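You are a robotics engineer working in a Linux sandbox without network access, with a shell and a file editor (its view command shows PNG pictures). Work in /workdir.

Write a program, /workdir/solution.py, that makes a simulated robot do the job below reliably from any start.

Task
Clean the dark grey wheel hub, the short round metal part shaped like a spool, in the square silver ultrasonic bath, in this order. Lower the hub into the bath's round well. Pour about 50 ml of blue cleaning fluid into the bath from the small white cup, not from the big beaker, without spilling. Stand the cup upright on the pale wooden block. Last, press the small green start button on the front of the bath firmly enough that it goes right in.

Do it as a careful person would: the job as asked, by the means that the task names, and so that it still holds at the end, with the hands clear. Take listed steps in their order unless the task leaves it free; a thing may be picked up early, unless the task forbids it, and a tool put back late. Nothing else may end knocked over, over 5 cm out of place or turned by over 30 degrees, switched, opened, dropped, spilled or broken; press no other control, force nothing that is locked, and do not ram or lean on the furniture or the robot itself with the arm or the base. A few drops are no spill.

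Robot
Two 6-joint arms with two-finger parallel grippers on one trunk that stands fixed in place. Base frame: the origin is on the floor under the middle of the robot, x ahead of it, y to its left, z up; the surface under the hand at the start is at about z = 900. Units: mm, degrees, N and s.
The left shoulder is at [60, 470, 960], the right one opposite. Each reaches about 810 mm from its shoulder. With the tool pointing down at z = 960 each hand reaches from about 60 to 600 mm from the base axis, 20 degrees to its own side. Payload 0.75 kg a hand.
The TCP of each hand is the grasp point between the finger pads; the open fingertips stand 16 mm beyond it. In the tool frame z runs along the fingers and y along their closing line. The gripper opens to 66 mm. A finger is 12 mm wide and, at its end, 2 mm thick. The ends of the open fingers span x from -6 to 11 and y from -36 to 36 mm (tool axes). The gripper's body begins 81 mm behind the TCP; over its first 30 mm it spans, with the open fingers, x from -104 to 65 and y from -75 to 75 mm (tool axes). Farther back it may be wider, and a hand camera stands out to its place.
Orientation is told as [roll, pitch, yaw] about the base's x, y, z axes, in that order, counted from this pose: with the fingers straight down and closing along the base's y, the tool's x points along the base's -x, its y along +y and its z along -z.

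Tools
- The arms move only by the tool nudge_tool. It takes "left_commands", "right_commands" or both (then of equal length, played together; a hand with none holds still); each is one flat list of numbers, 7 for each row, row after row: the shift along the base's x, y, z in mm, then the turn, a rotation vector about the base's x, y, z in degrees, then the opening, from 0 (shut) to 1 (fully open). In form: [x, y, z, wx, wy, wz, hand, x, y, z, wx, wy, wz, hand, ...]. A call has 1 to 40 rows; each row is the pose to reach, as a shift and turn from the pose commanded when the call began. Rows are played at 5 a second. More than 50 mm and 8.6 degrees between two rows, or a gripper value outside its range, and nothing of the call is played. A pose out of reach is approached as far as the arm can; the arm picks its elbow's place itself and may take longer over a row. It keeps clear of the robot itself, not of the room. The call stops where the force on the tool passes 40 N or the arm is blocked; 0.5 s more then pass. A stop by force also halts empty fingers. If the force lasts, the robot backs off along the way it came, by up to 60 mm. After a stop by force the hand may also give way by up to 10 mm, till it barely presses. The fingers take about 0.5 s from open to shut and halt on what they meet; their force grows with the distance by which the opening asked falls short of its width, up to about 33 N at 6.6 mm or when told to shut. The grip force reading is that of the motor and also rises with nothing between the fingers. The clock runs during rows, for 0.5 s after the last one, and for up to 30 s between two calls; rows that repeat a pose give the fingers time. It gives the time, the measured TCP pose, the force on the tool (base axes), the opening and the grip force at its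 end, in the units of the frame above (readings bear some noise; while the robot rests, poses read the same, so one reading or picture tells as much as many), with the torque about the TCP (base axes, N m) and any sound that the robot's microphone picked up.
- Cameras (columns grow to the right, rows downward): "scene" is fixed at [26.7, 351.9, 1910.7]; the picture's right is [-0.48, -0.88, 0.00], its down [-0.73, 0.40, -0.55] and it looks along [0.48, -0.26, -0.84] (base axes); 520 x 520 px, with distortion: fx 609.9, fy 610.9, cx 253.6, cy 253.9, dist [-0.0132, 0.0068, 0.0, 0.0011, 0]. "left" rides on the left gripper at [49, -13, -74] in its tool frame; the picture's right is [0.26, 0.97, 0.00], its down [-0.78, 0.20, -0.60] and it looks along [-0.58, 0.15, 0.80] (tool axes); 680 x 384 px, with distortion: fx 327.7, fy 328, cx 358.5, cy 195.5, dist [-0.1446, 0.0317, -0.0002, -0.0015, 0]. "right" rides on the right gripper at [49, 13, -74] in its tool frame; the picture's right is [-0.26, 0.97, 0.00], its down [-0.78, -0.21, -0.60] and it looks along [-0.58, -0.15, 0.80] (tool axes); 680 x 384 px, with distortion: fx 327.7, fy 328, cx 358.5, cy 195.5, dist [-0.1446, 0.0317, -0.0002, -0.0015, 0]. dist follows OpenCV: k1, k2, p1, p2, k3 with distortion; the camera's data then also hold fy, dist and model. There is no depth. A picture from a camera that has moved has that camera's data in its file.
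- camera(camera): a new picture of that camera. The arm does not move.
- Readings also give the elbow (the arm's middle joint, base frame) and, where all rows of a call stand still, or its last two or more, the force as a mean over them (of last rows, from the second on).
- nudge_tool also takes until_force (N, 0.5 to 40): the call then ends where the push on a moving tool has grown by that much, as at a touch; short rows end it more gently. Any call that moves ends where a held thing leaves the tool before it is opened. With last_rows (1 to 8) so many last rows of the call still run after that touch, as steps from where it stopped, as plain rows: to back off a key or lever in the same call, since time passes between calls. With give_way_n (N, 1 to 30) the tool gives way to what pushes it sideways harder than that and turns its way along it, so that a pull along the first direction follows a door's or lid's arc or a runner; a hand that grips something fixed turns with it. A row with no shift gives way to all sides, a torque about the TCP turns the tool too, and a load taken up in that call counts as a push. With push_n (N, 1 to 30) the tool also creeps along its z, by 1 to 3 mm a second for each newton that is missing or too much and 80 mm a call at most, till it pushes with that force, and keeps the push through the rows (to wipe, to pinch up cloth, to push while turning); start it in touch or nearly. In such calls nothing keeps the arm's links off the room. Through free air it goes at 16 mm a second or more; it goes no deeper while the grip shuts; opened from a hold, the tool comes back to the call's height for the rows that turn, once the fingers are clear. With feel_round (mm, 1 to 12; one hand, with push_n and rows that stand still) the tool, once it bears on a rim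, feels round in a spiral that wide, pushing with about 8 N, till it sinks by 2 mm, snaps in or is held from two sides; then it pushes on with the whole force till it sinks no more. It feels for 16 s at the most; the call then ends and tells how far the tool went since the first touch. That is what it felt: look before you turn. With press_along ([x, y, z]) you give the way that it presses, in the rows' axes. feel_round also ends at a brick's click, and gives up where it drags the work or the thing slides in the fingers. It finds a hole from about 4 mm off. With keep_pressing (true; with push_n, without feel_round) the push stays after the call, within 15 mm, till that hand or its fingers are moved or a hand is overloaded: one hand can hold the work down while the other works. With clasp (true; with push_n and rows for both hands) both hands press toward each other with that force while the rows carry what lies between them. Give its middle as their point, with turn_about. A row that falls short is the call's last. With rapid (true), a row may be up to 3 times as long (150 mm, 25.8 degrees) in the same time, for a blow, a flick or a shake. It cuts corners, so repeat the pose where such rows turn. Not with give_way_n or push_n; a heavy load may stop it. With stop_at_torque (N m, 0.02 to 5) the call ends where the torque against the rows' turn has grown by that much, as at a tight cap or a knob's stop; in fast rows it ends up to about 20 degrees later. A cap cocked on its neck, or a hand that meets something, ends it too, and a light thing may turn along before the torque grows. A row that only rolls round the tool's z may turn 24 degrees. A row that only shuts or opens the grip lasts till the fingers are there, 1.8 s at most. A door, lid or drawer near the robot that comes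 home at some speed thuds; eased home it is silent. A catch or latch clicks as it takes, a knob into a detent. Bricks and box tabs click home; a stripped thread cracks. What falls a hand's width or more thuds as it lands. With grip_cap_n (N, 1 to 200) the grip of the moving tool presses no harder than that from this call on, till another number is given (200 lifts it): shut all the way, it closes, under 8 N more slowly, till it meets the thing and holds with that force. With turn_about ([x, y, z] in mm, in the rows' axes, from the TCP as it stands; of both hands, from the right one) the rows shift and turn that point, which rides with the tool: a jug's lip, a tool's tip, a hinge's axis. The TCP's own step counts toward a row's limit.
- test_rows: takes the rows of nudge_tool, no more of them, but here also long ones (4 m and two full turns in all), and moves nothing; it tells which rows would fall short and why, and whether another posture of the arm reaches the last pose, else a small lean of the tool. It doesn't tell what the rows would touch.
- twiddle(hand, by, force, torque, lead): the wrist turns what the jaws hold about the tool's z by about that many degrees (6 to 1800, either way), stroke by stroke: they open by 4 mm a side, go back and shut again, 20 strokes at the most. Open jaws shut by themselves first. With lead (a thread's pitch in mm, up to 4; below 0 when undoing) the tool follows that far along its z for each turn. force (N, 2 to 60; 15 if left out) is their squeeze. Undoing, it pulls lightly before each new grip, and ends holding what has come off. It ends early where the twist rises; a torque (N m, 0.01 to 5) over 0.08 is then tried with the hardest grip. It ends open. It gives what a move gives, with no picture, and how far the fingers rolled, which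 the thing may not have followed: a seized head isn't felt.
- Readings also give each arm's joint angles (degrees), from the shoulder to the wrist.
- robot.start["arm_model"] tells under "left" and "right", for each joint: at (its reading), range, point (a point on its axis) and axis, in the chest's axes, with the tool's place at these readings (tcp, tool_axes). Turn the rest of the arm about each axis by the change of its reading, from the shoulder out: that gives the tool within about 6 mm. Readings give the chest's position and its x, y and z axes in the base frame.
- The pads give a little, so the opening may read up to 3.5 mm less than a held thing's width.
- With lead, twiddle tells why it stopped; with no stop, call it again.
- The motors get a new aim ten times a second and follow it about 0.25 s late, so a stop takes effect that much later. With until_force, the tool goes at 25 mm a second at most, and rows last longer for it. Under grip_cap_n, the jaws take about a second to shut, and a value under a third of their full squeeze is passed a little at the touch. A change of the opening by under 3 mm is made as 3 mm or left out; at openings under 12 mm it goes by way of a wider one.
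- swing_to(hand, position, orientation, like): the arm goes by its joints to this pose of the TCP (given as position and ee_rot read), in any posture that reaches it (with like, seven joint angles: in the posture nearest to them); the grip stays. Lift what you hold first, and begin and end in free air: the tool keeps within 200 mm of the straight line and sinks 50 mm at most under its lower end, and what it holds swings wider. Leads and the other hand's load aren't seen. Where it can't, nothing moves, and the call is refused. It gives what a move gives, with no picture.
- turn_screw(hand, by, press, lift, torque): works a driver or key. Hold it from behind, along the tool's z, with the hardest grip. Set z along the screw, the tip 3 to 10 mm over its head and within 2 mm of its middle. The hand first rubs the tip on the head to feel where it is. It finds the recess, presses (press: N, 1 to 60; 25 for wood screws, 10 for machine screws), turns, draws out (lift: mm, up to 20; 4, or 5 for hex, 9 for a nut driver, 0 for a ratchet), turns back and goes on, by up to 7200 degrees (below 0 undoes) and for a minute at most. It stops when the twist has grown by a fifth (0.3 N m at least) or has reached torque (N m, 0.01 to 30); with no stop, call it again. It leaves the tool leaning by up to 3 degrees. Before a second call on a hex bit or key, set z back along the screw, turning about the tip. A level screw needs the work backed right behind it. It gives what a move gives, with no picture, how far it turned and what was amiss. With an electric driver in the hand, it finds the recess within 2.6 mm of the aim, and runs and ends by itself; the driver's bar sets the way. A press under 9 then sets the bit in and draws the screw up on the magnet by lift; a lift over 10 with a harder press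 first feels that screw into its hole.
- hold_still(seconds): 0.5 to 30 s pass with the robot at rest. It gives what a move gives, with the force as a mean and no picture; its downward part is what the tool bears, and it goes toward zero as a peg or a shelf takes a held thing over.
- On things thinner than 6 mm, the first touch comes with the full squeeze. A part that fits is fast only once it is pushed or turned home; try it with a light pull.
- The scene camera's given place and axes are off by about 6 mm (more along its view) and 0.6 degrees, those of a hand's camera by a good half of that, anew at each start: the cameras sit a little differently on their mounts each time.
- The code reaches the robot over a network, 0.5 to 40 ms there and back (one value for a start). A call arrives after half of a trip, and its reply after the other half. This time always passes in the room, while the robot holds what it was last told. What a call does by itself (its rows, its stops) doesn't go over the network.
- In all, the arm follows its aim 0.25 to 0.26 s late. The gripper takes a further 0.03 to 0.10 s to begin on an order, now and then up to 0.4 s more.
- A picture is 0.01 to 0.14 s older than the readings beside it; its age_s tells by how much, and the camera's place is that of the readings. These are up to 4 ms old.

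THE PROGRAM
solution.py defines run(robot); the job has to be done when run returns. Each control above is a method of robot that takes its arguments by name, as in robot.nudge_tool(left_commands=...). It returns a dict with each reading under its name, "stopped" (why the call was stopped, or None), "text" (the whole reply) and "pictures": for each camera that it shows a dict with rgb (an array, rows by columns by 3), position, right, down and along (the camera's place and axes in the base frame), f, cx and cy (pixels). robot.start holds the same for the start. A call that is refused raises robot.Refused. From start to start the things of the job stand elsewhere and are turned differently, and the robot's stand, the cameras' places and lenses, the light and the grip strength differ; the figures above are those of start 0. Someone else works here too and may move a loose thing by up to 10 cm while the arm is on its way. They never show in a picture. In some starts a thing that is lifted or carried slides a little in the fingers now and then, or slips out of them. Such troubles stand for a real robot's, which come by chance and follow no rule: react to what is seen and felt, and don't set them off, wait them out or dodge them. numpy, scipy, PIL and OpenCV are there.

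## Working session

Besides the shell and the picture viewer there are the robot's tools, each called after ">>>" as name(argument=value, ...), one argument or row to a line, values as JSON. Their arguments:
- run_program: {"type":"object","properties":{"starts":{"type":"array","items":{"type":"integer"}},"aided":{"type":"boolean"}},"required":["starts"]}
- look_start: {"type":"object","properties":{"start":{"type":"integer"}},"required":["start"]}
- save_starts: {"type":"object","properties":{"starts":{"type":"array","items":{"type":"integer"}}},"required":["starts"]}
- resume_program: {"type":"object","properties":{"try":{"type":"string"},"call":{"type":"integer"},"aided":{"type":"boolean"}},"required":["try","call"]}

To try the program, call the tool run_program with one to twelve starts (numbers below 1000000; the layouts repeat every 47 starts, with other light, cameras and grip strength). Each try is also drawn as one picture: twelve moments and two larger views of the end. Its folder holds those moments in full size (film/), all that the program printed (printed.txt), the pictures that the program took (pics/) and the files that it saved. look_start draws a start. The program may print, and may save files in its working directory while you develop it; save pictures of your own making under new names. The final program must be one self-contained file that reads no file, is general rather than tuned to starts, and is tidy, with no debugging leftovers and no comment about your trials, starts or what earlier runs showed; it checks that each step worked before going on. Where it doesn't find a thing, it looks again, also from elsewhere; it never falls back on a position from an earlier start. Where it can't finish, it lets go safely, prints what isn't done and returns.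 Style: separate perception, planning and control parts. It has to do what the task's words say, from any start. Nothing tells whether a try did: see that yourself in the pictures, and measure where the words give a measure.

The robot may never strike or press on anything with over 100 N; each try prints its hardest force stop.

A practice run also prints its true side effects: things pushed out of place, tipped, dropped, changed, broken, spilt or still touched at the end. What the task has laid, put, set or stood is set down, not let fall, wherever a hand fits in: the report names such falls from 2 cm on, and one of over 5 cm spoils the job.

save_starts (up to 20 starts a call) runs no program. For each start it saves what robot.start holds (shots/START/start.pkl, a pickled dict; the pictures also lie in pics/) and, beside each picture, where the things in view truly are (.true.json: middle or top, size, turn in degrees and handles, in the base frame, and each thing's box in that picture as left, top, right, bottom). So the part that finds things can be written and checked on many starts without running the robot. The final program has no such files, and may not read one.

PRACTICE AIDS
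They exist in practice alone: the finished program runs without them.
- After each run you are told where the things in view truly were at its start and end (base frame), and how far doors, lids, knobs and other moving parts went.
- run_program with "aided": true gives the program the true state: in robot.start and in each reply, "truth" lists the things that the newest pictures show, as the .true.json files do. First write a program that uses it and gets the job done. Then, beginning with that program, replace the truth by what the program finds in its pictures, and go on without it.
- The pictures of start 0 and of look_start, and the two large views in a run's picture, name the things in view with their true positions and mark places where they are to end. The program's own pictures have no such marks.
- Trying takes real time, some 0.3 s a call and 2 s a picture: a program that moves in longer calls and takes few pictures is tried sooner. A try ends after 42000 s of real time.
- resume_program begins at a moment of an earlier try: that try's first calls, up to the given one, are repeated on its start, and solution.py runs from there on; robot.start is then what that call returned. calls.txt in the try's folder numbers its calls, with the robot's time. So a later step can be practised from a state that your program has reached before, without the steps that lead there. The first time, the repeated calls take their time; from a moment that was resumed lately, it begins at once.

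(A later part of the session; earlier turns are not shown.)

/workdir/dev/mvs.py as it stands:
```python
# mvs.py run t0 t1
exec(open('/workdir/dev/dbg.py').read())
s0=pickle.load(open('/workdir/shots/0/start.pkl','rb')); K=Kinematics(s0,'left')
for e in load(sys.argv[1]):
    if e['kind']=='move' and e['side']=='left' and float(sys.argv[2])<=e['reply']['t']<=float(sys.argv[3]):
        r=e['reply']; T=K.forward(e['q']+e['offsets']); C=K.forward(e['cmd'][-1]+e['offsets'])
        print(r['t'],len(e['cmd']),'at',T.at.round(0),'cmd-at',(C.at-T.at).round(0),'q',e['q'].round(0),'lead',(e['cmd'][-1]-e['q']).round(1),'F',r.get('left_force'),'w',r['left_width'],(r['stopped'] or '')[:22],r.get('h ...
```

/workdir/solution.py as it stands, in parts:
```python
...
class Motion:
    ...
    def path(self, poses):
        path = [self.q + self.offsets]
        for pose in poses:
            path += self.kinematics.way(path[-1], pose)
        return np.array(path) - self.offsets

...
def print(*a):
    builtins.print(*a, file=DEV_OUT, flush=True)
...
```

```bash
cd /workdir && cp old/final2.py solution.py; awk '/^width 5/{f=1} f' runs/045_start3032/out.txt | head -22 | cut -c1-200; python3 dev/mvs.py 45.3032 94 118 | cut -c1-170; echo; grep -h "^width 5\|^width 6" runs/04[3-5]*/out.txt runs/038*/out.txt | tr '\n' ';'
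```

```text
width 58.1 14.1
 p28 left cup held at [472.1 118.5 922. ] lean 0.9 sup 0.97 view 0.68 true [470.0, 120.0, 958.0] err [ 2. -1. -0.]
     grip [-7.6  2.9 27.3] tilt 44.5 width 58.1 t 98.2 pinch 0.0
 p29 left cup held at [472.1 118.5 922. ] lean 1.0 sup 0.98 view 0.68 true [470.0, 120.0, 958.0] err [ 2. -1.  0.]
     grip [-7.6  2.9 27.3] tilt 44.5 width 58.1 t 98.2 pinch 0.0
  fluid 79.0 cup lean 1.0 ('true', 1)
CHECKPOINT pour call 68 t 98.2
 p30 left cup held at [ 676.4  159.1 1060.1] lean 22.0 sup 0.75 view 0.96 true [663.0, 163.0, 1092.0] err [13. -4. 19.]
     grip [-4.3  1.4 40.4] tilt 25.5 width 59.6 t 107.8 pinch 10.0
  fluid 79.7 cup lean 22.0 ('true', 25)
 p31 right bath check at [678.3 177.2 899.2] lean 0.2 sup 0.75 view 0.45 true [674.0, 178.0, 970.0] err [ 4. -1. -1.]
 p32 left cup held at [ 632.2  201.  1030.4] lean 18.1 sup 0.66 view 1.00 true [621.0, 207.0, 1063.0] err [11. -6. 15.]
     grip [-4.3  1.7 42.6] tilt 8.5 width 59.6 t 112.5 pinch 10.0
  fluid 110.9 cup lean 18.1 ('true', 19)
 p33 right bath check at [677.6 176.1 899.6] lean 0.2 sup 0.76 view 0.45 true [674.0, 178.0, 970.0] err [ 4. -2. -0.]
 p34 left cup held at [ 554.6  246.  1012.2] lean 17.8 sup 0.26 view 1.00 true [561.0, 243.0, 1065.0] err [-6.  3.  1.]
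Setback: the cup has slid in the fingers
SETBACK 117.0 the cup has slid in the fingers
 p35 left cup held at [469.5 117.2 921.4] lean 3.6 sup 0.25 view 1.00 true [456.0, 129.0, 979.0] err [ 14. -12.  -4.]
 p36 left cup held at [470.5 117.4 927.2] lean 0.4 sup 0.23 view 1.00 true [457.0, 126.0, 985.0] err [13. -9. -3.]
  lower 10.0 [-0.4 -0.4 -5.9] 131.1
  lower 18.0 [ -0.2  -0.6 -15.6] 132.2
94.5 5 at [462. 122. 926.] cmd-at [ 5. -3.  7.] q [-48.  18. 104.  53.  26. 109.] lead [ 0.3 -0.1 -0.8  0.4 -0.6 -0.2] F [-10.3, 10.6, 2.2] w 65.9  
96.9 8 at [463. 121. 927.] cmd-at [ 4. -2.  7.] q [-48.  18. 104.  53.  26. 109.] lead [ 0.3 -0.3 -0.5  0.3 -0.6 -0.2] F [-11.1, 11.4, 0.7] w 58.1  
98.2 4 at [465. 121. 949.] cmd-at [ 3. -1. 29.] q [-48.  16. 102.  45.  29. 118.] lead [ 0.1 -2.6 -0.6  0.5  0.  -0.6] F [-0.2, 0.8, -10.5] w 58.1  
107.8 39 at [ 657.  160. 1095.] cmd-at [ 1.  3. 15.] q [-33.  45.  26.  21.  67. 150.] lead [ 0.2 -0.7 -0.6  0.2 -0.5 -0.1] F [-23.7, 14.7, -10.0] w 59.6  
112.5 14 at [ 615.  204. 1069.] cmd-at [-5.  6. 26.] q [-29.  47.  18.  11.  91. 152.] lead [ 0.3 -2.7  0.4 -0.   0.3  0.1] F [19.1, -12.3, 4.1] w 59.6  
117.0 11 at [ 572.  238. 1052.] cmd-at [ 2.  3. -5.] q [-25.  47.  17.   4. 108. 161.] lead [ 0.3 -0.1  1.   0.  -0.5 -0.2] F [7.7, -5.1, 18.0] w 54.8  

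width 58.1 15.1;width 58.0 15.6;width 59.0 14.0;width 58.0 13.9;width 58.9 14.8;width 58.5 15.4;width 58.0 13.8;width 57.8 14.7;width 58.3 14.1;width 59.1 14.3;width 58.0 15.0;width 58.3 14.4;width 58.1 14.1;width 58.2 16.3;width 57.7 15.3;width 58.5 15.2;width 58.1 13.6;width 58.9 15.7;width 58.6 14.3;width 58.3 13.4;width 58.9 14.6;width 58.0 13.7;width 58.2 14.0;width 58.8 14.7;width 59.1 14.3;
```

```bash
cd /workdir && cat > dev/cupgrips.py <<'E'
import glob,re,os,sys
for d in sorted(glob.glob('/workdir/runs/0*')):
    f=d+'/out.txt'
    if not os.path.exists(f) or int(os.path.basename(d)[:3])<int(sys.argv[1]): continue
    G=[]
    for l in open(f):
        m=re.match(r'\s+grip \[(.*?)\] tilt ([\d.]+) width ([\d.]+) t ([\d.]+)',l)
        if m and float(m.group(3))>50:
            x,y,z=map(float,m.group(1).split()); G.append((x,z,float(m.group(2)),float(m.group(3)),float(m.group(4))))
    if G and (max(g[2] for g in G)-min(g[2] for g in G)>float(sys.argv[2]) or max(g[1] for g in G)-min(g[1] for g in G)>3 or abs(G[0][2]-45)>6):
        out=[];last=None
        for g in G:
            if last is None or abs(g[2]-last[2])>1 or abs(g[1]-last[1])>1: out.append('t%.0f x%.0f z%.0f a%.0f w%.1f'%(g[4],*g[:4])); last=g
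        print(os.path.basename(d),' | '.join(out))
E
python3 dev/cupgrips.py 20 3; grep -h "^HUB_FORCE" runs/0*/solution.py | uniq -c
```

```text
021_start11 t90 x-4 z28 a42 w58.0 | t100 x-5 z24 a38 w56.5 | t114 x-4 z21 a35 w55.6
021_start12 t81 x-6 z35 a36 w58.5 | t100 x-7 z35 a34 w58.5 | t104 x-7 z32 a32 w57.5
021_start9 t88 x-6 z27 a45 w58.2 | t99 x-6 z20 a57 w60.2 | t114 x-4 z11 a51 w55.4
022_start4 t82 x-6 z26 a45 w58.1 | t93 x-6 z26 a47 w57.8 | t97 x-7 z25 a41 w57.4
022_start9 t118 x-7 z26 a46 w58.9 | t137 x-8 z25 a39 w57.6
023_start26 t97 x-8 z26 a44 w58.5 | t107 x-8 z25 a45 w58.5 | t119 x-9 z26 a42 w58.5 | t125 x-8 z25 a44 w58.5
023_start34 t78 x-8 z26 a44 w57.5 | t87 x-8 z26 a45 w57.5 | t90 x-6 z29 a50 w57.5 | t97 x-9 z22 a43 w56.7
024_start13 t100 x-6 z26 a52 w59.1 | t106 x-4 z27 a54 w59.1 | t111 x-6 z26 a52 w59.1 | t121 x-6 z28 a43 w58.9
024_start23 t90 x-5 z30 a45 w59.2 | t96 x-2 z27 a65 w56.8 | t99 x3 z27 a45 w56.8 | t104 x2 z25 a38 w56.8
024_start27 t146 x-7 z26 a45 w59.3 | t167 x-1 z22 a49 w56.2
024_start36 t87 x-7 z26 a45 w59.1 | t94 x-2 z23 a44 w57.0 | t106 x2 z22 a45 w55.7
025_start1 t74 x-7 z27 a45 w58.1 | t81 x-5 z39 a25 w59.1 | t105 x-5 z34 a21 w58.1
025_start10 t76 x-7 z34 a30 w58.9 | t84 x-6 z32 a26 w58.3 | t113 x-5 z24 a18 w56.6
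027_start1 t75 x-8 z28 a44 w57.8 | t94 x-9 z22 a41 w56.4
027_start17 t95 x-6 z25 a44 w58.5 | t106 x-6 z31 a44 w59.7
028_start12 t128 x-6 z28 a45 w59.0 | t166 x-7 z26 a45 w58.8 | t177 x-8 z25 a43 w57.5 | t189 x-8 z22 a39 w57.0
028_start37 t140 x-8 z26 a45 w58.0 | t175 x-7 z25 a45 w59.1 | t182 x-7 z33 a45 w60.1 | t193 x-5 z32 a41 w58.9
030_start110 t81 x-7 z26 a44 w58.3 | t104 x-8 z19 a41 w56.3
030_start147 t90 x-7 z25 a44 w58.3 | t102 x-7 z24 a43 w57.6 | t129 x-7 z20 a40 w56.5
030_start37 t93 x-8 z25 a45 w57.7 | t100 x-8 z23 a40 w57.3 | t108 x-9 z21 a37 w56.8 | t118 x-9 z15 a41 w55.6
030_start39 t84 x-7 z25 a45 w59.2 | t100 x-6 z25 a47 w59.2 | t108 x-4 z24 a43 w58.0
031_start50 t116 x-6 z27 a44 w58.5 | t137 x-5 z27 a47 w57.7 | t144 x-7 z26 a40 w57.7
031_start59 t135 x-6 z25 a45 w58.7 | t158 x-8 z22 a40 w57.1
035_start93 t126 x-5 z41 a28 w60.1 | t164 x-8 z26 a45 w58.3 | t171 x1 z46 a8 w60.1 | t224 x-6 z43 a45 w61.2 | t235 x-7 z44 a43 w61.2
036_start940 t122 x-5 z25 a44 w57.5 | t134 x-5 z23 a43 w57.3 | t148 x-6 z16 a39 w55.9
036_start943 t106 x-8 z26 a44 w58.6 | t118 x-8 z26 a43 w58.1 | t132 x-8 z17 a31 w55.9
036_start950 t129 x-7 z25 a45 w57.9 | t147 x-8 z20 a40 w56.4
038_start952 t138 x-8 z26 a44 w58.5 | t156 x-8 z22 a40 w56.6
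038_start955 t94 x-3 z26 a44 w58.1 | t107 x-3 z24 a38 w57.1 | t114 x-3 z23 a35 w56.8 | t122 x-3 z19 a31 w56.1
038_start970 t114 x-3 z40 a24 w59.6 | t158 x-4 z25 a44 w58.2 | t184 x-4 z16 a39 w55.6
043_start1024 t138 x-8 z27 a44 w58.1 | t156 x-9 z21 a39 w56.6
043_start1028 t192 x-7 z27 a45 w58.0 | t204 x-8 z26 a41 w57.5 | t213 x-8 z16 a30 w55.5
043_start1033 t96 x-8 z27 a45 w58.0 | t103 x-8 z25 a43 w57.6 | t114 x-8 z24 a40 w57.2
043_start1036 t111 x-9 z23 a44 w57.8 | t133 x-9 z18 a44 w56.2
043_start1040 t104 x-6 z26 a45 w58.3 | t114 x-6 z26 a43 w57.7 | t131 x-7 z22 a40 w56.8
043_start1047 t117 x-7 z25 a45 w59.1 | t129 x-7 z37 a46 w60.5 | t150 x-8 z31 a38 w58.1
045_start3032 t98 x-8 z27 a44 w58.1 | t108 x-4 z40 a26 w59.6 | t112 x-4 z43 a8 w59.6
     12 HUB_FORCE, CUP_FORCE = 200.0, 15.0
      8 HUB_FORCE, CUP_FORCE = 200.0, 200.0
    142 HUB_FORCE, CUP_FORCE = 200.0, 16.0
```

```bash
cd /workdir && sed -n '/^class Pour/,/^def stand_poses/p' src/c_plan.py; grep -n "TRAVEL_SLACK =\|TRAVEL_SLACK,\|EASY_BEND.*=" src/*.py | head; sed -n '/    def legs/,/    def /p' src/c_plan.py
```

```text
class Pour:
    """Tips the held cup, sideways and forward, by rolling the last joint alone."""
    level: Pose  # the tool before it rolls
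    grip: Pose
    side: int

    def rolled(self, roll):
        return Pose(self.level.at, self.level.axes @ about_z(-self.side * roll))

    def tool(self, tilt):
        rolls = np.arange(0.0, 171.0, 5.0)
        leans = np.maximum.accumulate([(self.rolled(roll) @ self.grip.inverse()).lean for roll in rolls])
        return self.rolled(np.interp(tilt, leans, rolls))

    def shifted(self, shift):
        return replace(self, level=self.level.shifted(shift))


def tilt_leaving(volume):
    """How far a brisk pour tips the cup to leave these ml in it; some stay beyond what it would keep at rest."""
    return tilt_keeping(0.83 * volume)


def stream(cup):
    """Where the fluid may fall from a tilted cup: off its foot, off its lip and thrown past the lip."""
    way = unit(cup.axes[:, 2] * [1, 1, 0])
    down = unit(cup.axes[:, 2] * cup.axes[2, 2] - UP)
    lip = cup.place(UP * CUP_HEIGHT) + CUP_RIM_RADIUS * down
    return np.array([cup.at + CUP_FOOT_RADIUS * down, lip, lip + 25 * way])[:, :2]


def plan_pour(kinematics, things, grip, side, tilts):
    """The lowest pour over these tilts whose stream stays well inside the rim and misses the hub."""
    bath, hub, options = things[BATH].upright(), things[HUB].upright(), []
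    for swing, pitch in lattice((0, -10, -20), (40, 45, 50, 55, 60), (0,))[:, :2]:
        heading = kinematics.heading(bath.at) + side * swing
        middle = Pour(Pose(bath.at + (BATH_HEIGHT + 24) * UP, aim(heading, pitch, rolled=True)), grip, side)
        tools = [middle.tool(tilt) for tilt in tilts]
        cups = [tool @ grip.inverse() for tool in tools]
        if cups[-1].lean < tilts[-1] - 1:
            continue
        hand = np.vstack([hand_points(tool, 2 * CUP_FOOT_RADIUS) for tool in tools])
        body, falls = np.vstack([cup.place(CUP_BODY) for cup in cups]), np.array([stream(cup) for cup in cups[1:]])
        for shift in lattice(range(-48, 49, 8), range(-56, 57, 8), (0,)) @ about_z(heading).T:
            inside = WELL_RADIUS - np.linalg.norm(falls + (shift - bath.at)[:2], axis=2).max()
            if inside < 15:
                continue
            off_hub = np.linalg.norm(falls[:, 1:] + (shift - hub.at)[:2], axis=2).min() - HUB_RADIUS
            for rise in range(0, 60, 4):
                moved = shift + rise * UP
                if min(gaps(BATH, bath, hand + moved).min() - 4, gaps(BATH, bath, body + moved).min(),
                       (body + moved)[:, 2].min() - hub.at[2] - HUB_TOP_Z) > 11:
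                    break
            spare = min(kinematics.spare(tool.shifted(moved)) for tool in tools)
            if spare > 0:
                value = min(inside, 35) + 0.7 * min(off_hub, 25) - 0.3 * rise - 0.2 * pitch + 0.2 * min(spare, 15)
                options.append((value, middle.shifted(moved)))
    return best_of(options)


def before_pour(kinematics, pour):
    """The tool with the cup upright over the well."""
    at = pour.level.at - 30 * kinematics.outward(pour.level.at)
    at[2] = max(at[2] + 12, TRAVEL_Z - 10)
    pose = Pose(at, turned_to(pour.grip, kinematics.heading(at) + ROLLED_SWINGS[0] * pour.side).axes)
    return kinematics.leaned(pose, at, 20) or pose


def after_pour(kinematics, pour, bend):
    """Joint angles with the cup righted and lifted by the shoulder, and with the elbow then bent at least so far.

    At the top the hand pitches down, to keep off the cabinets.
    """
    q = kinematics.inverse(pour.level)
    upright = turned_to(pour.grip, ROLLED_SWINGS[0] * pour.side).axes
    bent = kinematics.pointing([q[0], q[1], max(q[2], bend + kinematics.crank)], about_z(q[0]) @ upright)
    while kinematics.forward(bent).at[2] < HUB_TRAVEL_Z and bent[1] > -30:
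        bent = kinematics.pointing(bent - np.eye(6)[1], about_z(q[0]) @ upright)
    return kinematics.pointing([q[0], bent[1], q[2]], about_z(q[0]) @ about_y(0.7 * (bent[2] - q[2])) @ upright), bent


def stand_poses(kinematics, grip, spot, heading):
src/c_plan.py:6:LEAST_BEND, EASY_BEND = 7.0, 50.0  # of the elbow
src/c_plan.py:8:TRAVEL_SLACK = 100.0
src/c_plan.py:154:        if bend == EASY_BEND <= self.bend(pose):
src/e_job.py:504:        arm.move(*route(self.kinematics, motion.tool, over, TRAVEL_Z), pace=BRISK, slack=TRAVEL_SLACK, after=motion)
    def legs(self, path, slack, least_bend):
        """Splits a path so that near full reach shoulder and elbow never turn against each other.

        If they do, their friction reads as a force large enough to stop the arm.
        """
        steps, legs, end = np.diff(path, axis=0), [path[:1]], 0
        for stretched, run in itertools.groupby(np.minimum(path[1:, 2], path[:-1, 2]) < least_bend + self.crank):
            start, end = end, end + len(list(run))
            opposed = start + np.flatnonzero(stretched * steps[start:end, 1] * steps[start:end, 2] < 0)
            parts = [path[start:end + 1]]
            if len(opposed):
                parts = self.arches(path[opposed[0]:opposed[-1] + 2], slack)
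                parts[0] = np.vstack([path[start:opposed[0]], parts[0]])
                parts[-1] = np.vstack([parts[-1], path[opposed[-1] + 2:end + 1]])
            legs[-1:] = [np.vstack([legs[-1], parts[0][1:]]), *parts[1:]]
        return [leg for leg in legs if np.ptp(leg, axis=0).max() > 0.15] or [path]

    def pitched(self, pose, pivot, angle):
```

```bash
cd /workdir && sed -n '/    def spare/,/    def way/p;/    def pitched/,/    def carried/p' src/c_plan.py | head -50; sed -n '/^def stand_poses/,/^def plan_ending/p' src/c_plan.py | head -24
```

```text
    def spare(self, pose):
        """By how many degrees the joints stay off their ends, the stretched arm and the straight wrist."""
        q = self.inverse(pose)
        return float(min((q - self.limits[:, 0] - [6, 4, 11, 7, 14, 7]).min(), (self.limits[:, 1] - 7 - q).min()))

    def heading(self, point):
        return bearing_of(point - self.shoulder)

    def distance(self, point):
        return length((point - self.shoulder)[:2])

    def outward(self, point):
        return about_z(self.heading(point))[:, 0]

    def swung(self, pose, angle):
        return standing(*self.shoulder, angle) @ pose.shifted(-self.shoulder)

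    def strides(self, path):
        """How far the tool shifts and turns from each row of joint angles to the next."""
        poses = [self.forward(q) for q in path]
        return np.transpose([(length(b.at - a.at), length(turn_vector(b.axes @ a.axes.T))) for a, b in zip(poses, poses[1:])])

    def way(self, q, end):
    def pitched(self, pose, pivot, angle):
        return pose.nudged(np.r_[0, 0, 0, np.cross(self.outward(pivot), UP) * angle], pose.local(pivot))

    def leaned(self, pose, pivot, most):
        """The pose, pitched up about a point by the least angle that brings it in reach; None if none does."""
        tipped = (self.pitched(pose, pivot, angle) for angle in range(most + 1))
        return next((pose for pose in tipped if self.spare(pose) > 0), None)

    def carried(self, pose, pivot, shift):
def stand_poses(kinematics, grip, spot, heading):
    """The tool with the held cup over a spot and with the cup on it; None if that is out of reach."""
    down = kinematics.leaned(turned_to(grip, heading).shifted(spot), spot, 14)
    if not down:
        return None
    down = down.shifted(UP * CUP_FOOT_RADIUS * math.sin(math.radians((down @ grip.inverse()).lean)))
    return kinematics.carried(down, spot, 40 * UP), down


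def plan_stand(kinematics, things, grip, side, spot):
    """The merit and the hand's heading for standing the cup on a spot."""
    options = []
    for rank, swing in enumerate(ROLLED_SWINGS):
        heading = kinematics.heading(spot) + side * swing
        poses = stand_poses(kinematics, grip, spot, heading)
        value = poses and merit(kinematics, [*poses, withdrawn(kinematics, poses[1])], FULL_OPENING, things, [CUP])
        if value is not None:
            options.append((value - 1.5 * (poses[1] @ grip.inverse()).lean - 0.3 * rank, heading))
    return max(options, default=(None, None))


def press_pose(bath, axes, depth=0.0):
    """The tool with the shut fingertips' foremost corner on the middle of the button, or so much deeper."""
    return Pose(bath.place(BUTTON + [depth, 0, 0]) - axes @ [FINGER_TIP_X[0], 0, FINGER_TIP_Z], axes)
```

```bash
cd /workdir && md5sum solution.py old/final2.py && wc -l src/*.py && cat src/e_job.py
```

```text
8afcdf9e5ded998782420641290c5191  solution.py
8afcdf9e5ded998782420641290c5191  old/final2.py
   121 src/a_head.py
   587 src/b_percep.py
   607 src/c_plan.py
   243 src/d_control.py
   613 src/e_job.py
  2171 total
# ----------------------------------------------------------------------------
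# Control: looking
# ----------------------------------------------------------------------------

LOOSE_AREA, BATH_AREA = np.array([(170.0, -475.0), (660.0, 475.0)]), np.array([(450.0, -500.0), (830.0, 500.0)])
WATCH_SPREAD, MOUNT_SEEN = (50, 50, 3, 1, 1, 20), 0.85
MOST_MOVED = 130.0  # how far from its last place a thing is sought in the same picture


def area_of(shape, flank):
    """Where on the bench a thing is sought; the small things toward the working arm's side."""
    return BATH_AREA if shape is BATH else LOOSE_AREA + [0.0, 145.0 * flank]


class HandCamera:
    def __init__(self, robot, arm, things):
        self.robot, self.arm, self.things = robot, arm, things
        view = View(robot.start["pictures"][arm.side])
        self.mount, self.mount_support = arm.home.inverse() @ view.pose, SEEN
        self.adjust(view, arm.home)

    def adjust(self, view, tool):
        """Corrects the camera's place on the hand, till a picture has clearly borne it out."""
        if self.mount_support < MOUNT_SEEN and self.arm.width > FULL_OPENING - 1:
            fingers = locate_fingers(view, tool)
            say("MOUNT", self.arm.side, round(fingers.support, 2)) if fingers.support < MOUNT_SEEN else None  # DEV
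            if fingers.support > self.mount_support:
                self.mount, self.mount_support = fingers.pose.inverse() @ view.pose, fingers.support
                view.pose = tool @ self.mount

    def view(self, over_cup=False):
        """A new picture; the fingers are masked unless the cup's mouth lies in front of them."""
        reply, tool = self.robot.camera(camera=self.arm.side), self.arm.tool
        view = View(reply["pictures"][self.arm.side])
        view.pose = tool @ self.mount
        self.adjust(view, tool)
        if not over_cup:
            hide_fingers(view, tool, self.arm.width)
        dev_pic(self.arm, self.arm.side, reply, view, "")  # DEV
        return view


class Eyes(HandCamera):
    """The working hand's camera; each look at a standing thing also corrects the arm's readings."""

    def __init__(self, robot, arm, things):
        super().__init__(robot, arm, things)
        self.offsets = {}

    def look(self, shape, around=MOST_MOVED, height=BENCH_Z, least_in_view=0.25):
        """Finds a standing thing near where it was last seen; tells whether it is there."""
        believed = self.things[shape].upright(shape.pivot)
        view = self.view(over_cup=shape is CUP and length(believed.at - self.arm.tool.at) < 70)
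        sighting = locate(view, shape, self.things, believed.shifted(UP * (height - believed.at[2])), around, HAND_SPREAD)
        dev_fit(shape, sighting)  # DEV
        doubtful = sighting.in_view < 0.7 and length((sighting.pose.at - believed.at)[:2]) > 30
        if sighting.support < (WELL_SEEN if doubtful else SEEN) or sighting.in_view < least_in_view:
            return False
        if shape is CUP: print("  fluid", measure_fluid(view, sighting.pose))  # DEV
        calibration, seen = self.arm.calibration, self.arm.tool.inverse() @ sighting.pose
        noise = np.hypot([0.6, 0.6, 1.0 + length(seen.at) / 60], sighting.doubt[[4, 3, 2]])
        calibration.learn(self.arm.q, seen, height, noise)
        pose = self.arm.tool @ seen
        self.things[shape] = pose.upright(shape.pivot) if pose.lean > 2.0 else pose
        self.offsets[shape] = calibration.offsets
        print("     offsets", calibration.offsets.round(1), "now", pose.at.round(1), round(pose.lean, 1), "doubt", sighting.doubt.round(1))  # DEV
        return True

    def recall(self, shape):
        """Goes back to the corrections that held where this thing was last looked at."""
        self.arm.calibration.offsets = self.offsets[shape]

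    def held(self, shape, grip):
        """The tool in the frame of the thing that it holds, or None if that is unclear, and the picture."""
        view = self.view(over_cup=shape is CUP)
        sighting = locate_held(view, shape, self.arm.tool, grip)
        dev_fit(shape, sighting, "held")  # DEV
        return sighting.pose.inverse() @ self.arm.tool if sighting.support > SEEN else None, view


class Watch(HandCamera):
    """The idle hand's camera, which stands still and tells whether things have been moved."""

    def __init__(self, robot, arm, things):
        super().__init__(robot, arm, things)
        self.noted = {}

    def park(self):
        """Turns the camera to the bath and the block, and the bench round them."""
        kinematics, offsets = self.arm.kinematics, np.arange(-90, 91, 30)
        groups = [self.things[shape].place(lattice(offsets, offsets, heights))
                  for shape, heights in ((BATH, (40, 140)), (BLOCK, (20, 100))) if shape in self.things]
        self.arm.swing(kinematics.inverse(plan_watch(kinematics, self.view(), self.mount, groups)))
        self.noted = {}

    def note(self, shape):
        """Keeps where this camera is as judged by a thing that the working hand has just looked at."""
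        view, believed = self.view(), self.things[shape].upright(shape.pivot)
        yaws = [bearing_of(believed.axes[:, 0]) + turned for turned in (-5, 0, 5)]
        sighting = locate(view, shape, self.things, believed, 70.0, (50, 50, 20, 3, 3, 6), yaws)
        dev_fit(shape, sighting, "note")  # DEV
        self.noted.pop(shape, None)
        if sighting.support > SEEN:
            self.noted[shape] = believed @ sighting.pose.inverse() @ view.pose, sighting.support

    def view_by(self, shape, hidden):
        view = self.view()
        view.pose = self.noted[shape][0]
        for points in hidden:
            view.hide(points)
        dev_pose(view)  # DEV
        return view

    def moved(self, shape, hidden):
        """Tells whether a noted thing now stands elsewhere, and takes up its new place."""
        if shape not in self.noted:
            return False
        view, believed, support = self.view_by(shape, hidden), self.things[shape].upright(shape.pivot), self.noted[shape][1]
        sighting = refine(view, shape, believed, WATCH_SPREAD, 4)
        dev_fit(shape, sighting, "check")  # DEV
        if sighting.support < 0.85 * support:
            found = search(view, shape, self.things, believed.at[:2] - 120, believed.at[:2] + 120, [BENCH_Z], WATCH_SPREAD)
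            dev_fit(shape, found, "search")  # DEV
            if found.support > max(sighting.support + 0.1, SEEN) and found.in_view > 0.3:
                sighting = found
        if sighting.support < SEEN or length((sighting.pose.at - believed.at)[:2]) < 6:
            return False
        self.things[shape] = standing(*sighting.pose.at[:2], believed.at[2], bearing_of(sighting.pose.axes[:, 0]))
        return True

    def sees_cup_on_block(self):
        if BLOCK not in self.noted:
            return False
        sighting = refine(self.view_by(BLOCK, []), CUP, self.things[CUP].upright(), (15, 15, 3, 2, 2, 1), 8)
        dev_fit(CUP, sighting, "stands")  # DEV
        return sighting.support > SEEN and on_block(self.things[BLOCK], sighting.pose)


def on_block(block, cup):
    x, y, z = block.upright(BLOCK.pivot).local(cup.at)
    return cup.lean < 8 and abs(z - BLOCK_HEIGHT) < 12 and np.all(np.abs([x, y]) < BLOCK_HALF - 12)


# ----------------------------------------------------------------------------
# Control: the steps of the job
# ----------------------------------------------------------------------------

DOSE, DOSE_SHORTFALL = 50.0, 12.0
POUR_RATE, POUR_MARGIN = 35.0, 16.0
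BRISK = 3.0
HUB_FORCE, CUP_FORCE = 200.0, 16.0
FIRM_PINCH, LEAST_PINCH = 7.8, 6.0  # mm of the bearing between the fingers
PRESS_DEPTH, PRESS_STEP = 7.0, 7.0  # the button clicks early; one step more takes it right in
PRESS_TRAIL = 2.5  # the soft arm lands about so much inward of and below its aim as it reaches out
MOST_CUP_TURN = 10.0  # a cup that turns farther in the fingers as it is lifted is taken anew
DOWNWARD_VIEWS, ROLLED_VIEWS, WELL_VIEWS = (5, 15, -5, 25, 35), (45, 55, 65, 75, 35), (20, 25, 30)  # tilts of the hand


def required(plan, what):
    if plan is None:
        raise Setback("there is no way to " + what)
    return plan


class Job:
    def __init__(self, robot):
        self.robot, self.things, self.surveys = robot, {}, []
        self.assign(Arm(robot, "left"), Arm(robot, "right"))
        self.held = self.grip = self.grip_width = self.clear_spot = self.hub_spot = None
        self.full = self.volume = self.ending = None

    def assign(self, working, watching):
        self.arm, self.kinematics = working, working.kinematics
        self.eyes, self.watch = Eyes(self.robot, working, self.things), Watch(self.robot, watching, self.things)
        self.side = self.kinematics.flank  # to which side of the arm's plane the hand swings when it holds the cup

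    def hand_over(self):
        """Lets the other arm work if that is nearer to the bath; tells whether it is."""
        other, bath = self.watch.arm, self.things.get(BATH)
        if not bath or other.kinematics.distance(bath.at) >= self.kinematics.distance(bath.at):
            return False
        self.step_aside()
        self.assign(other, self.arm)
        self.survey([BATH, BEAKER, CUP, HUB, BLOCK])
        return True

    def step_aside(self):
        aside = self.kinematics.swung(self.arm.home, 45.0 * self.kinematics.flank)
        if length(self.arm.tool.at - self.arm.home.at) > 5:
            self.arm.travel(aside, HUB_TRAVEL_Z)
        else:
            self.arm.swing(self.kinematics.inverse(aside))

    # Finding things

    def survey(self, shapes):
        """Finds things roughly with the scene camera, with the arm out of its sight lines."""
        self.step_aside()
        reply = self.robot.camera(camera="scene")
        view = View(reply["pictures"]["scene"])
        self.surveys.append(view)
        dev_pic(self.arm, "scene", reply, view, "")  # DEV
        for shape in shapes:
            sighting = search(view, shape, self.things, *area_of(shape, self.kinematics.flank), [BENCH_Z], SCENE_SPREAD)
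            dev_fit(shape, sighting)  # DEV
            self.things.pop(shape, None)
            if sighting.support > SEEN:
                self.things[shape] = sighting.pose

    def turn_to(self, point, distance, tilts, side=0):
        """Brings the hand's camera to see a point; tells whether there is a way to."""
        pose = plan_view(self.kinematics, self.eyes.mount, self.things, point, distance, tilts, side)
        if pose:
            self.arm.travel(pose, TRAVEL_Z)
        return pose is not None

    def sweep(self, shape):
        """Seeks a thing all over the bench with the hand's camera."""
        (low, high), sightings = area_of(shape, self.kinematics.flank), []
        for share in (0.75, 0.5, 0.25):
            point = np.array([(low[0] + high[0]) / 2, low[1] + share * (high[1] - low[1]), BENCH_Z])
            if self.turn_to(point, 380, DOWNWARD_VIEWS):
                corners, heights = np.clip([point[:2] - 260, point[:2] + 260], low, high), BENCH_Z + np.array([0, -18, 18])
                sightings.append(search(self.eyes.view(), shape, self.things, *corners, heights, HAND_SPREAD))
                dev_fit(shape, sightings[-1], "sweep")  # DEV
        if sightings and best_seen(sightings).support > SEEN:
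            self.things[shape] = best_seen(sightings).pose

    def visit(self, shape, distance, side=0, height=BENCH_Z, around=MOST_MOVED):
        """Looks at a thing from close by; tells whether it is there."""
        point = self.things[shape].place(shape.pivot * 0.7)
        turned = side and self.turn_to(point, distance, ROLLED_VIEWS, side) or self.turn_to(point, distance, DOWNWARD_VIEWS)
        return turned and self.eyes.look(shape, around, height)

    def find(self, shape, distance, side=0):
        """Visits a thing; if it is not where it was, seeks it from above and then all over the bench."""
        for seek in (None, lambda: self.survey([shape]), lambda: self.sweep(shape)):
            if seek:
                seek()
            if shape in self.things and self.visit(shape, distance, side):
                return
        self.things.pop(shape, None)
        raise Setback("the %s is nowhere to be seen" % shape.name)

    def confirm(self, shape):
        """Looks at the thing that the hand is closing in on; it must not have gone from its place."""
        former = self.things[shape]
        if not self.eyes.look(shape, around=20.0) or length((self.things[shape].at - former.at)[:2]) > 12:
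            raise Setback("the %s is no longer where it was" % shape.name)

    def in_the_way(self):
        """What the working hand and its load hide from the watching camera."""
        tool = self.arm.tool
        return [hand_points(tool, self.arm.width), (tool @ self.grip.inverse()).place(CUP_BODY if self.held is CUP else HUB_BODY)]

    # Taking and letting go

    def lift(self, shape, width):
        """Lifts the thing that the fingers have shut on."""
        arm = self.arm
        print("width", arm.width, arm.reply[arm.side + "_grasp_force"])  # DEV
        if abs(arm.width - width) > 5:
            raise Setback("the fingers have missed the " + shape.name)
        self.held, self.grip, self.grip_width = shape, self.things.pop(shape).inverse() @ arm.tool, arm.width
        self.note_clear_spot()
        arm.move(arm.tool.shifted(30 * UP), pace=0.6)
        self.check_grip()

    def note_clear_spot(self):
        """Keeps the place under the held thing, and how the fingers' closing line runs, in case it has to be set down."""
        tool = self.arm.tool
        self.clear_spot = standing(*(tool @ self.grip.inverse()).at[:2], BENCH_Z, bearing_of(tool.axes[:, 1]))

    def on_clear_spot(self):
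        return self.clear_spot @ standing(0, 0, 0, -bearing_of(self.grip.axes[:, 1])) @ self.grip

    def check_grip(self):
        """Sees how the held thing sits now; if the picture is unclear, the fingers must not have felt it slide."""
        if self.arm.width < 20:
            raise Setback("the %s has slipped out" % self.held.name)
        grip, view = self.eyes.held(self.held, self.grip)
        if grip:
            self.grip, self.grip_width = grip, self.arm.width
        elif abs(self.arm.width - self.grip_width) > 1.0:
            raise Setback("the %s has slid in the fingers" % self.held.name)
        print("     grip", self.grip.at.round(1), "tilt %.1f" % (180 - self.grip.lean), "width", self.arm.width, "t", self.arm.reply["t"], "pinch", pinched_height(self.grip))  # DEV
        return view

    def release(self, opening):
        """The motion that lets go of the thing where it stands."""
        self.things[self.held], self.held = self.arm.tool @ self.grip.inverse(), None
< truncated lines 301-335 >
...gs), "reach the lying hub")
        spot = things[LYING_HUB].at if self.hub_spot is None else self.hub_spot
        arm.travel(backed(things[LYING_HUB] @ grip, 70), TRAVEL_Z, within=3.0)
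        arm.opening = WAIST_OPENING
        for back in (45, 20, 0):
            self.confirm(LYING_HUB)
            if (things[LYING_HUB] @ grip).axes[:, 1] @ arm.tool.axes[:, 1] < 0:  # from so near, its two ends look alike
                things[LYING_HUB] = things[LYING_HUB] @ standing(0, 0, 0, 180)
            arm.move(backed(things[LYING_HUB] @ grip, back), within=1.5 if back else None, pace=0.6, free=back > 0)
            print("  off", (backed(things[LYING_HUB] @ grip, back).local(arm.tool.at)).round(1))  # DEV
        arm.grip(HUB_FORCE)
        say("  waist", arm.width)  # DEV
        self.lift(LYING_HUB, 2 * WAIST_RADIUS)
        down, back = required(plan_righting(self.kinematics, things, self.grip, spot), "stand the hub up")
        arm.travel(down.shifted(25 * UP), TRAVEL_Z, within=3.0)
        if not arm.lower(down):
            raise Setback("the bench does not bear the hub")
        arm.move(back, pace=0.4, free=False, after=self.release(FULL_OPENING).hold(2))
        things[HUB] = standing(*things.pop(LYING_HUB).at[:2])

    def take_hub(self, tilt):
        arm, things = self.arm, self.things
        things.pop(LYING_HUB, None)
        if not self.succeeds(lambda: self.find(HUB, 220)):
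            self.right_hub()
            self.find(HUB, 220)
        if not (CUP in things and self.eyes.look(CUP, around=30.0, least_in_view=0.5)):
            self.find(CUP, 260)
            self.find(HUB, 220)
        heading, self.hub_spot = required(plan_hub_grip(self.kinematics, things, tilt), "reach the hub"), things[HUB].at
        arm.move(backed(on(things[HUB], hub_grip(heading, tilt)), 45, 15), within=3.0)
        self.confirm(HUB)
        self.pinch_bearing(hub_grip(heading, tilt))
        skew = np.interp(arm.width, (FLAT_WIDTH, SKEW_WIDTH), (0.0, MOST_SKEW))
        for turned in (skew, -skew):
            if arm.width > FLAT_WIDTH + 0.6:
                self.pinch_bearing(hub_grip(heading + turned, tilt))
        self.lift(HUB, 2 * BEARING_RADIUS - 1)
        self.check_pinch()

    def pinch_bearing(self, grip):
        """Sets the fingertips down on the hub's shoulder, as deep beside the bearing as they go, and shuts them."""
        arm, things = self.arm, self.things
        opened = Motion(arm).relax().fingers(HUB_OPENING, 2).through(backed(arm.tool, 0, 6))
        arm.move(backed(on(things[HUB], grip), 0, 15), within=1.5, after=opened)
        self.confirm(HUB)
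        for _ in range(5):
            arm.move(backed(on(things[HUB], grip), 0, 7), within=1.3)
            arm.move(backed(on(things[HUB], grip), 0, -2.5), free=False)
            self.confirm(HUB)
            print("  off", (about_z(-bearing_of(grip.axes[:, 2])) @ (arm.tool.at - on(things[HUB], grip).at)).round(1), "pinch", pinched_height(things[HUB].inverse() @ arm.tool))  # DEV
            if pinched_height(things[HUB].inverse() @ arm.tool) > FIRM_PINCH:
                break
        arm.grip(HUB_FORCE)
        say("  closed on", arm.width)  # DEV

    def check_pinch(self):
        if pinched_height(self.grip) < LEAST_PINCH:
            raise Setback("the hub sits badly in the fingers")

    def way_into_well(self, grip):
        return required(plan_well(self.kinematics, self.things[BATH], grip, self.side)[1], "reach into the well")

    def lower_hub(self):
        arm, things = self.arm, self.things
        if BATH not in things:
            self.find(BATH, 400)
        if self.sees_hub_in_well():
            return
        if CUP in things:
            self.side = (plan_cup_grip(self.kinematics, things, self.side) or (0, self.side))[1]
        if not (self.turn_to(things[BATH].place([-50.0, 0.0, 90.0]), 260, WELL_VIEWS) and self.eyes.look(BATH)):
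            self.find(BATH, 400)
        self.watch.note(BATH)
        self.take_hub(required(plan_hub_tilt(self.kinematics, things[BATH], self.side), "reach into the well"))
        self.eyes.recall(BATH)
        low_way = plan_low_carry(self.kinematics, things, arm.tool, self.grip) if {CUP, BEAKER} <= set(things) else []
        print("  low way", [p.at.round(0) for p in low_way])  # DEV
        if low_way:
            arm.move(*low_way)
            self.note_clear_spot()
            self.check_grip()
            self.check_pinch()
        for _ in range(3):
            arm.travel(self.way_into_well(self.grip)[0], HUB_TRAVEL_Z, pace=1.8)
            self.check_grip()
            if not self.watch.moved(BATH, self.in_the_way()):
                break
        way = self.way_into_well(self.grip)
        arm.move(*way[:-1], pace=0.8, slack=20.0)
        if not arm.lower(way[-1]):
            arm.move(*way[-2::-1], pace=0.8, slack=20.0)
            raise Setback("the well's floor does not bear the hub")
        self.check_grip()
        arm.perform(self.release(HUB_OPENING + 4), free=False)
        arm.move(*way[-2:1:-1], way[0], pace=0.8, slack=20.0)
        arm.opening = FULL_OPENING
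        if not self.sees_hub_in_well():
            raise Setback("the hub is not to be seen in the well")

    def sees_hub_in_well(self):
        """Looks for the hub standing in the well and, failing that, from above for it lying there."""
        floor = self.things[BATH].upright().shifted(WELL_FLOOR_Z * UP)
        if length(self.things.setdefault(HUB, floor).at - floor.at) > BATH_HALF:
            return False
        if any(self.visit(HUB, distance, side, floor.at[2]) for distance, side in ((240, self.side), (260, 0))):
            return length(self.things[HUB].at - floor.at) < WELL_FLOOR_RADIUS
        self.survey([HUB])
        lying = HUB not in self.things and new_in_well(self.surveys[0], self.surveys[-1], self.things[BATH])
        if lying:
            self.things[HUB] = lying.shifted((2 * HUB_RADIUS - HUB_TOP_Z) * UP)
        return bool(lying)

    def take_cup(self):
        arm, things = self.arm, self.things
        self.find(BLOCK, 220, self.side)
        self.watch.note(BLOCK)
        self.find(BATH, 260, self.side)
        self.watch.note(BATH)
        self.find(CUP, 200, self.side)
        heading, self.side = required(plan_cup_grip(self.kinematics, things, self.side), "reach the cup")
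        grip = cup_grip(heading)
        required(plan_ending(self.kinematics, things, grip, self.side), "reach the block and the button")
        arm.travel(backed(on(things[CUP], grip), 20, 70), TRAVEL_Z, within=3.0)
        self.confirm(CUP)
        for back, up, within in ((50, 20, 2.0), (30, 0, 1.2), (0, 0, 1.2)):
            arm.move(backed(on(things[CUP], grip), back, up), within=within, pace=0.5)
            self.confirm(CUP)
            print("  off", (backed(on(things[CUP], grip), back, up).local(arm.tool.at)).round(1))  # DEV
        arm.grip(CUP_FORCE)
        self.lift(CUP, 2 * CUP_FOOT_RADIUS + 2)

    def gauge(self):
        """Measures the fluid in the held cup."""
        view = self.check_grip()
        self.volume = required(measure_fluid(view, self.arm.tool @ self.grip.inverse()), "see the fluid")
        print("  fluid", round(self.volume, 1), "cup lean", round((self.arm.tool @ self.grip.inverse()).lean, 1), dev_true("cup", "tilt"))  # DEV

    def aim_pour(self):
        """Brings the cup over the well; gives the pour."""
        arm, kinematics = self.arm, self.kinematics
        self.eyes.recall(BATH)
        for _ in range(3):
            first, last = tilt_keeping(self.volume), tilt_leaving((self.full or self.volume) - DOSE)
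            tilts = [first - POUR_MARGIN, first - 3, (first + last) / 2, last + 1]
            pour = required(plan_pour(kinematics, self.things, self.grip, self.side, tilts), "pour into the well")
            arm.travel(before_pour(kinematics, pour), TRAVEL_Z, pace=0.9)
            self.gauge()
            slid = length(self.grip.at - pour.grip.at) + abs(self.grip.lean - pour.grip.lean)
            if not self.watch.moved(BATH, self.in_the_way()) and slid < 5:
                break
        self.plan_ending()
        return pour

    def plan_ending(self):
        """Plans beforehand what follows the pour, so that the filled bath is started without delay."""
        self.watch.moved(BLOCK, self.in_the_way())
        self.ending = required(plan_ending(self.kinematics, self.things, self.grip, self.side), "reach the block and the button")

    def stand_poses(self):
        return stand_poses(self.kinematics, self.grip, self.ending.spot, self.ending.heading)

    def tip(self, pour):
        """Tips the cup till it keeps just what is to stay in it, rights it and carries it over the block."""
        arm = self.arm
        arm.move(replace(pour, grip=self.grip).tool(tilt_keeping(self.volume) - POUR_MARGIN), within=3.0, pace=0.5, slack=35.0)
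        self.check_grip()
        print("  cup lean", round((self.arm.tool @ self.grip.inverse()).lean, 1), dev_true("cup", "tilt"))  # DEV
        if not self.stand_poses():
            self.plan_ending()
        pour, last = Pour(arm.tool, self.grip, self.side), tilt_leaving(self.full - DOSE)
        say("POUR t", arm.reply["t"], "V %.1f last %.1f" % (self.volume, last))  # DEV
        last = dev_last(tilt_keeping(self.volume) - POUR_MARGIN, last)  # DEV
        motion = Motion(arm).relax().roll(pour.tool(last), POUR_RATE).hold(3).roll(pour.tool(last - POUR_MARGIN), 50.0)
        over = self.stand_poses()[0]
        lifted, bent = after_pour(self.kinematics, pour, min(arm.wary_bend + 3, self.kinematics.bend(over)))
        motion.straight(lifted, BRISK).hold(2).straight(bent, BRISK)
        self.eyes.recall(BLOCK)
        arm.move(*route(self.kinematics, motion.tool, over, TRAVEL_Z), pace=BRISK, slack=TRAVEL_SLACK, after=motion)

    def pour(self):
        self.take_cup()
        if abs(self.grip.lean - cup_grip(0.0).lean) > MOST_CUP_TURN:
            self.let_go()
            self.take_cup()
        self.gauge()
        dev_checkpoint(self, "pour")  # DEV
        pour = self.aim_pour()
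        self.full = self.full or self.volume
        for _ in range(3):
            self.tip(pour)
            self.gauge()
            say("LEFT %.1f poured %.1f" % (self.volume, self.full - self.volume), "t", self.arm.reply["t"])  # DEV
            if DEV_DRY: return  # DEV
            if self.full - self.volume > DOSE - DOSE_SHORTFALL or self.volume < 5:
                return
            self.eyes.recall(BATH)
            self.arm.travel(before_pour(self.kinematics, replace(pour, grip=self.grip)), TRAVEL_Z, pace=2.0)
            if self.watch.moved(BATH, self.in_the_way()):
                pour = self.aim_pour()
        raise Setback("too little has been poured")

    def stand_cup(self):
        arm, kinematics = self.arm, self.kinematics
        if not self.held:
            self.take_cup()
        for _ in range(4):
            poses = not self.watch.moved(BLOCK, self.in_the_way()) and self.stand_poses()
            if poses and length((arm.tool.at - poses[0].at)[:2]) < 25:
                break
            self.plan_ending()
            self.eyes.recall(BLOCK)
            arm.travel(self.stand_poses()[0], TRAVEL_Z)
            self.check_grip()
        else:
            raise Setback("the cup does not come over the block")
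        if not arm.lower(poses[1], pace=1.0):
            raise Setback("the block does not bear the cup")
        arm.move(withdrawn(kinematics, arm.tool), pace=1.5, slack=30.0, after=self.release(FULL_OPENING))
        self.eyes.recall(BATH)
        arm.travel(before_button(self.things[BATH].upright(), self.ending.press), TRAVEL_Z - 30, pace=BRISK)
        if not self.watch.sees_cup_on_block() and not (self.visit(CUP, 220, 0, BENCH_Z + BLOCK_HEIGHT)
                                                       and on_block(self.things[BLOCK], self.things[CUP])):
            raise Setback("the cup is not seen standing on the block")
        arm.clicked = False

    def press_button(self):
        arm, things, axes = self.arm, self.things, self.ending.press
        if arm.clicked:
            return
        if BATH not in things:
            self.find(BATH, 400)
        for _ in range(3):
            ready = before_button(things[BATH].upright(), axes)
            if length(arm.tool.at - ready.at) > 25:
                arm.travel(ready, TRAVEL_Z)
            if not self.eyes.look(BATH, around=20.0):
                self.find(BATH, 400)
                axes = required(plan_press(self.kinematics, things)[1], "reach the button")
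            elif length(arm.tool.at - before_button(things[BATH], axes).at) < 30:
                break
        else:
            raise Setback("the button is not to be seen")
        bath = things[BATH].shifted(PRESS_TRAIL * np.array([0.0, self.kinematics.flank, 1.0]))
        further = PRESS_STEP * bath.axes[:, 0]
        motion = Motion(arm).fingers(0.0, 1).through(press_pose(bath, axes, -14.0))
        arm.perform(motion.through(press_pose(bath, axes, PRESS_DEPTH), pace=0.6), free=False, grip_cap_n=200.0)
        for _ in range(3):
            say("PRESS", _, bath.local(arm.tool.at).round(1) - bath.local(press_pose(bath, axes).at).round(1), arm.clicked, arm.reply[arm.side + "_force"], "t", arm.reply["t"])  # DEV
            if arm.clicked:
                break
            arm.perform(Motion(arm).push(further), free=False)
        back = before_button(bath, axes)
        arm.perform(Motion(arm).push(further).through(back, backed(back, 0, 70), pace=2.0))
        if not arm.clicked:
            raise Setback("the button has not clicked")

    def succeeds(self, action):
        try:
            action()
        except Exception as setback:  # whatever has gone wrong, the hand still has to let go safely
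            print("Setback:", setback)
            say("SETBACK", self.arm.reply["t"], setback)  # DEV
            return False
        return True

    def attempt(self, step, tries):
        """Tries a step till it works; after a setback the hand lets go and draws back."""
        for _ in range(tries):
            if self.succeeds(step):
                return True
            if not any(self.succeeds(self.let_go) for _ in range(3)):
                break
        return False


def run(robot):
    job = Job(robot)
    steps = [("find the bath", job.look_round, 2), ("lower the hub into the well", job.lower_hub, 5),
             ("pour the fluid", job.pour, 4), ("stand the cup on the block", job.stand_cup, 2),
             ("press the start button", job.press_button, 3)]
    for done, (_, step, tries) in enumerate(steps):
        if not job.attempt(step, tries):
            print("Not done:", "; ".join(name for name, _, _ in steps[done:]))
            say("NOT DONE", steps[done][0])  # DEV
            return
    print("Done: hub in the well, %.0f ml poured, cup on the block, start button pressed." % (job.full - job.volume))
    say("DONE t", job.arm.reply["t"])  # DEV
```

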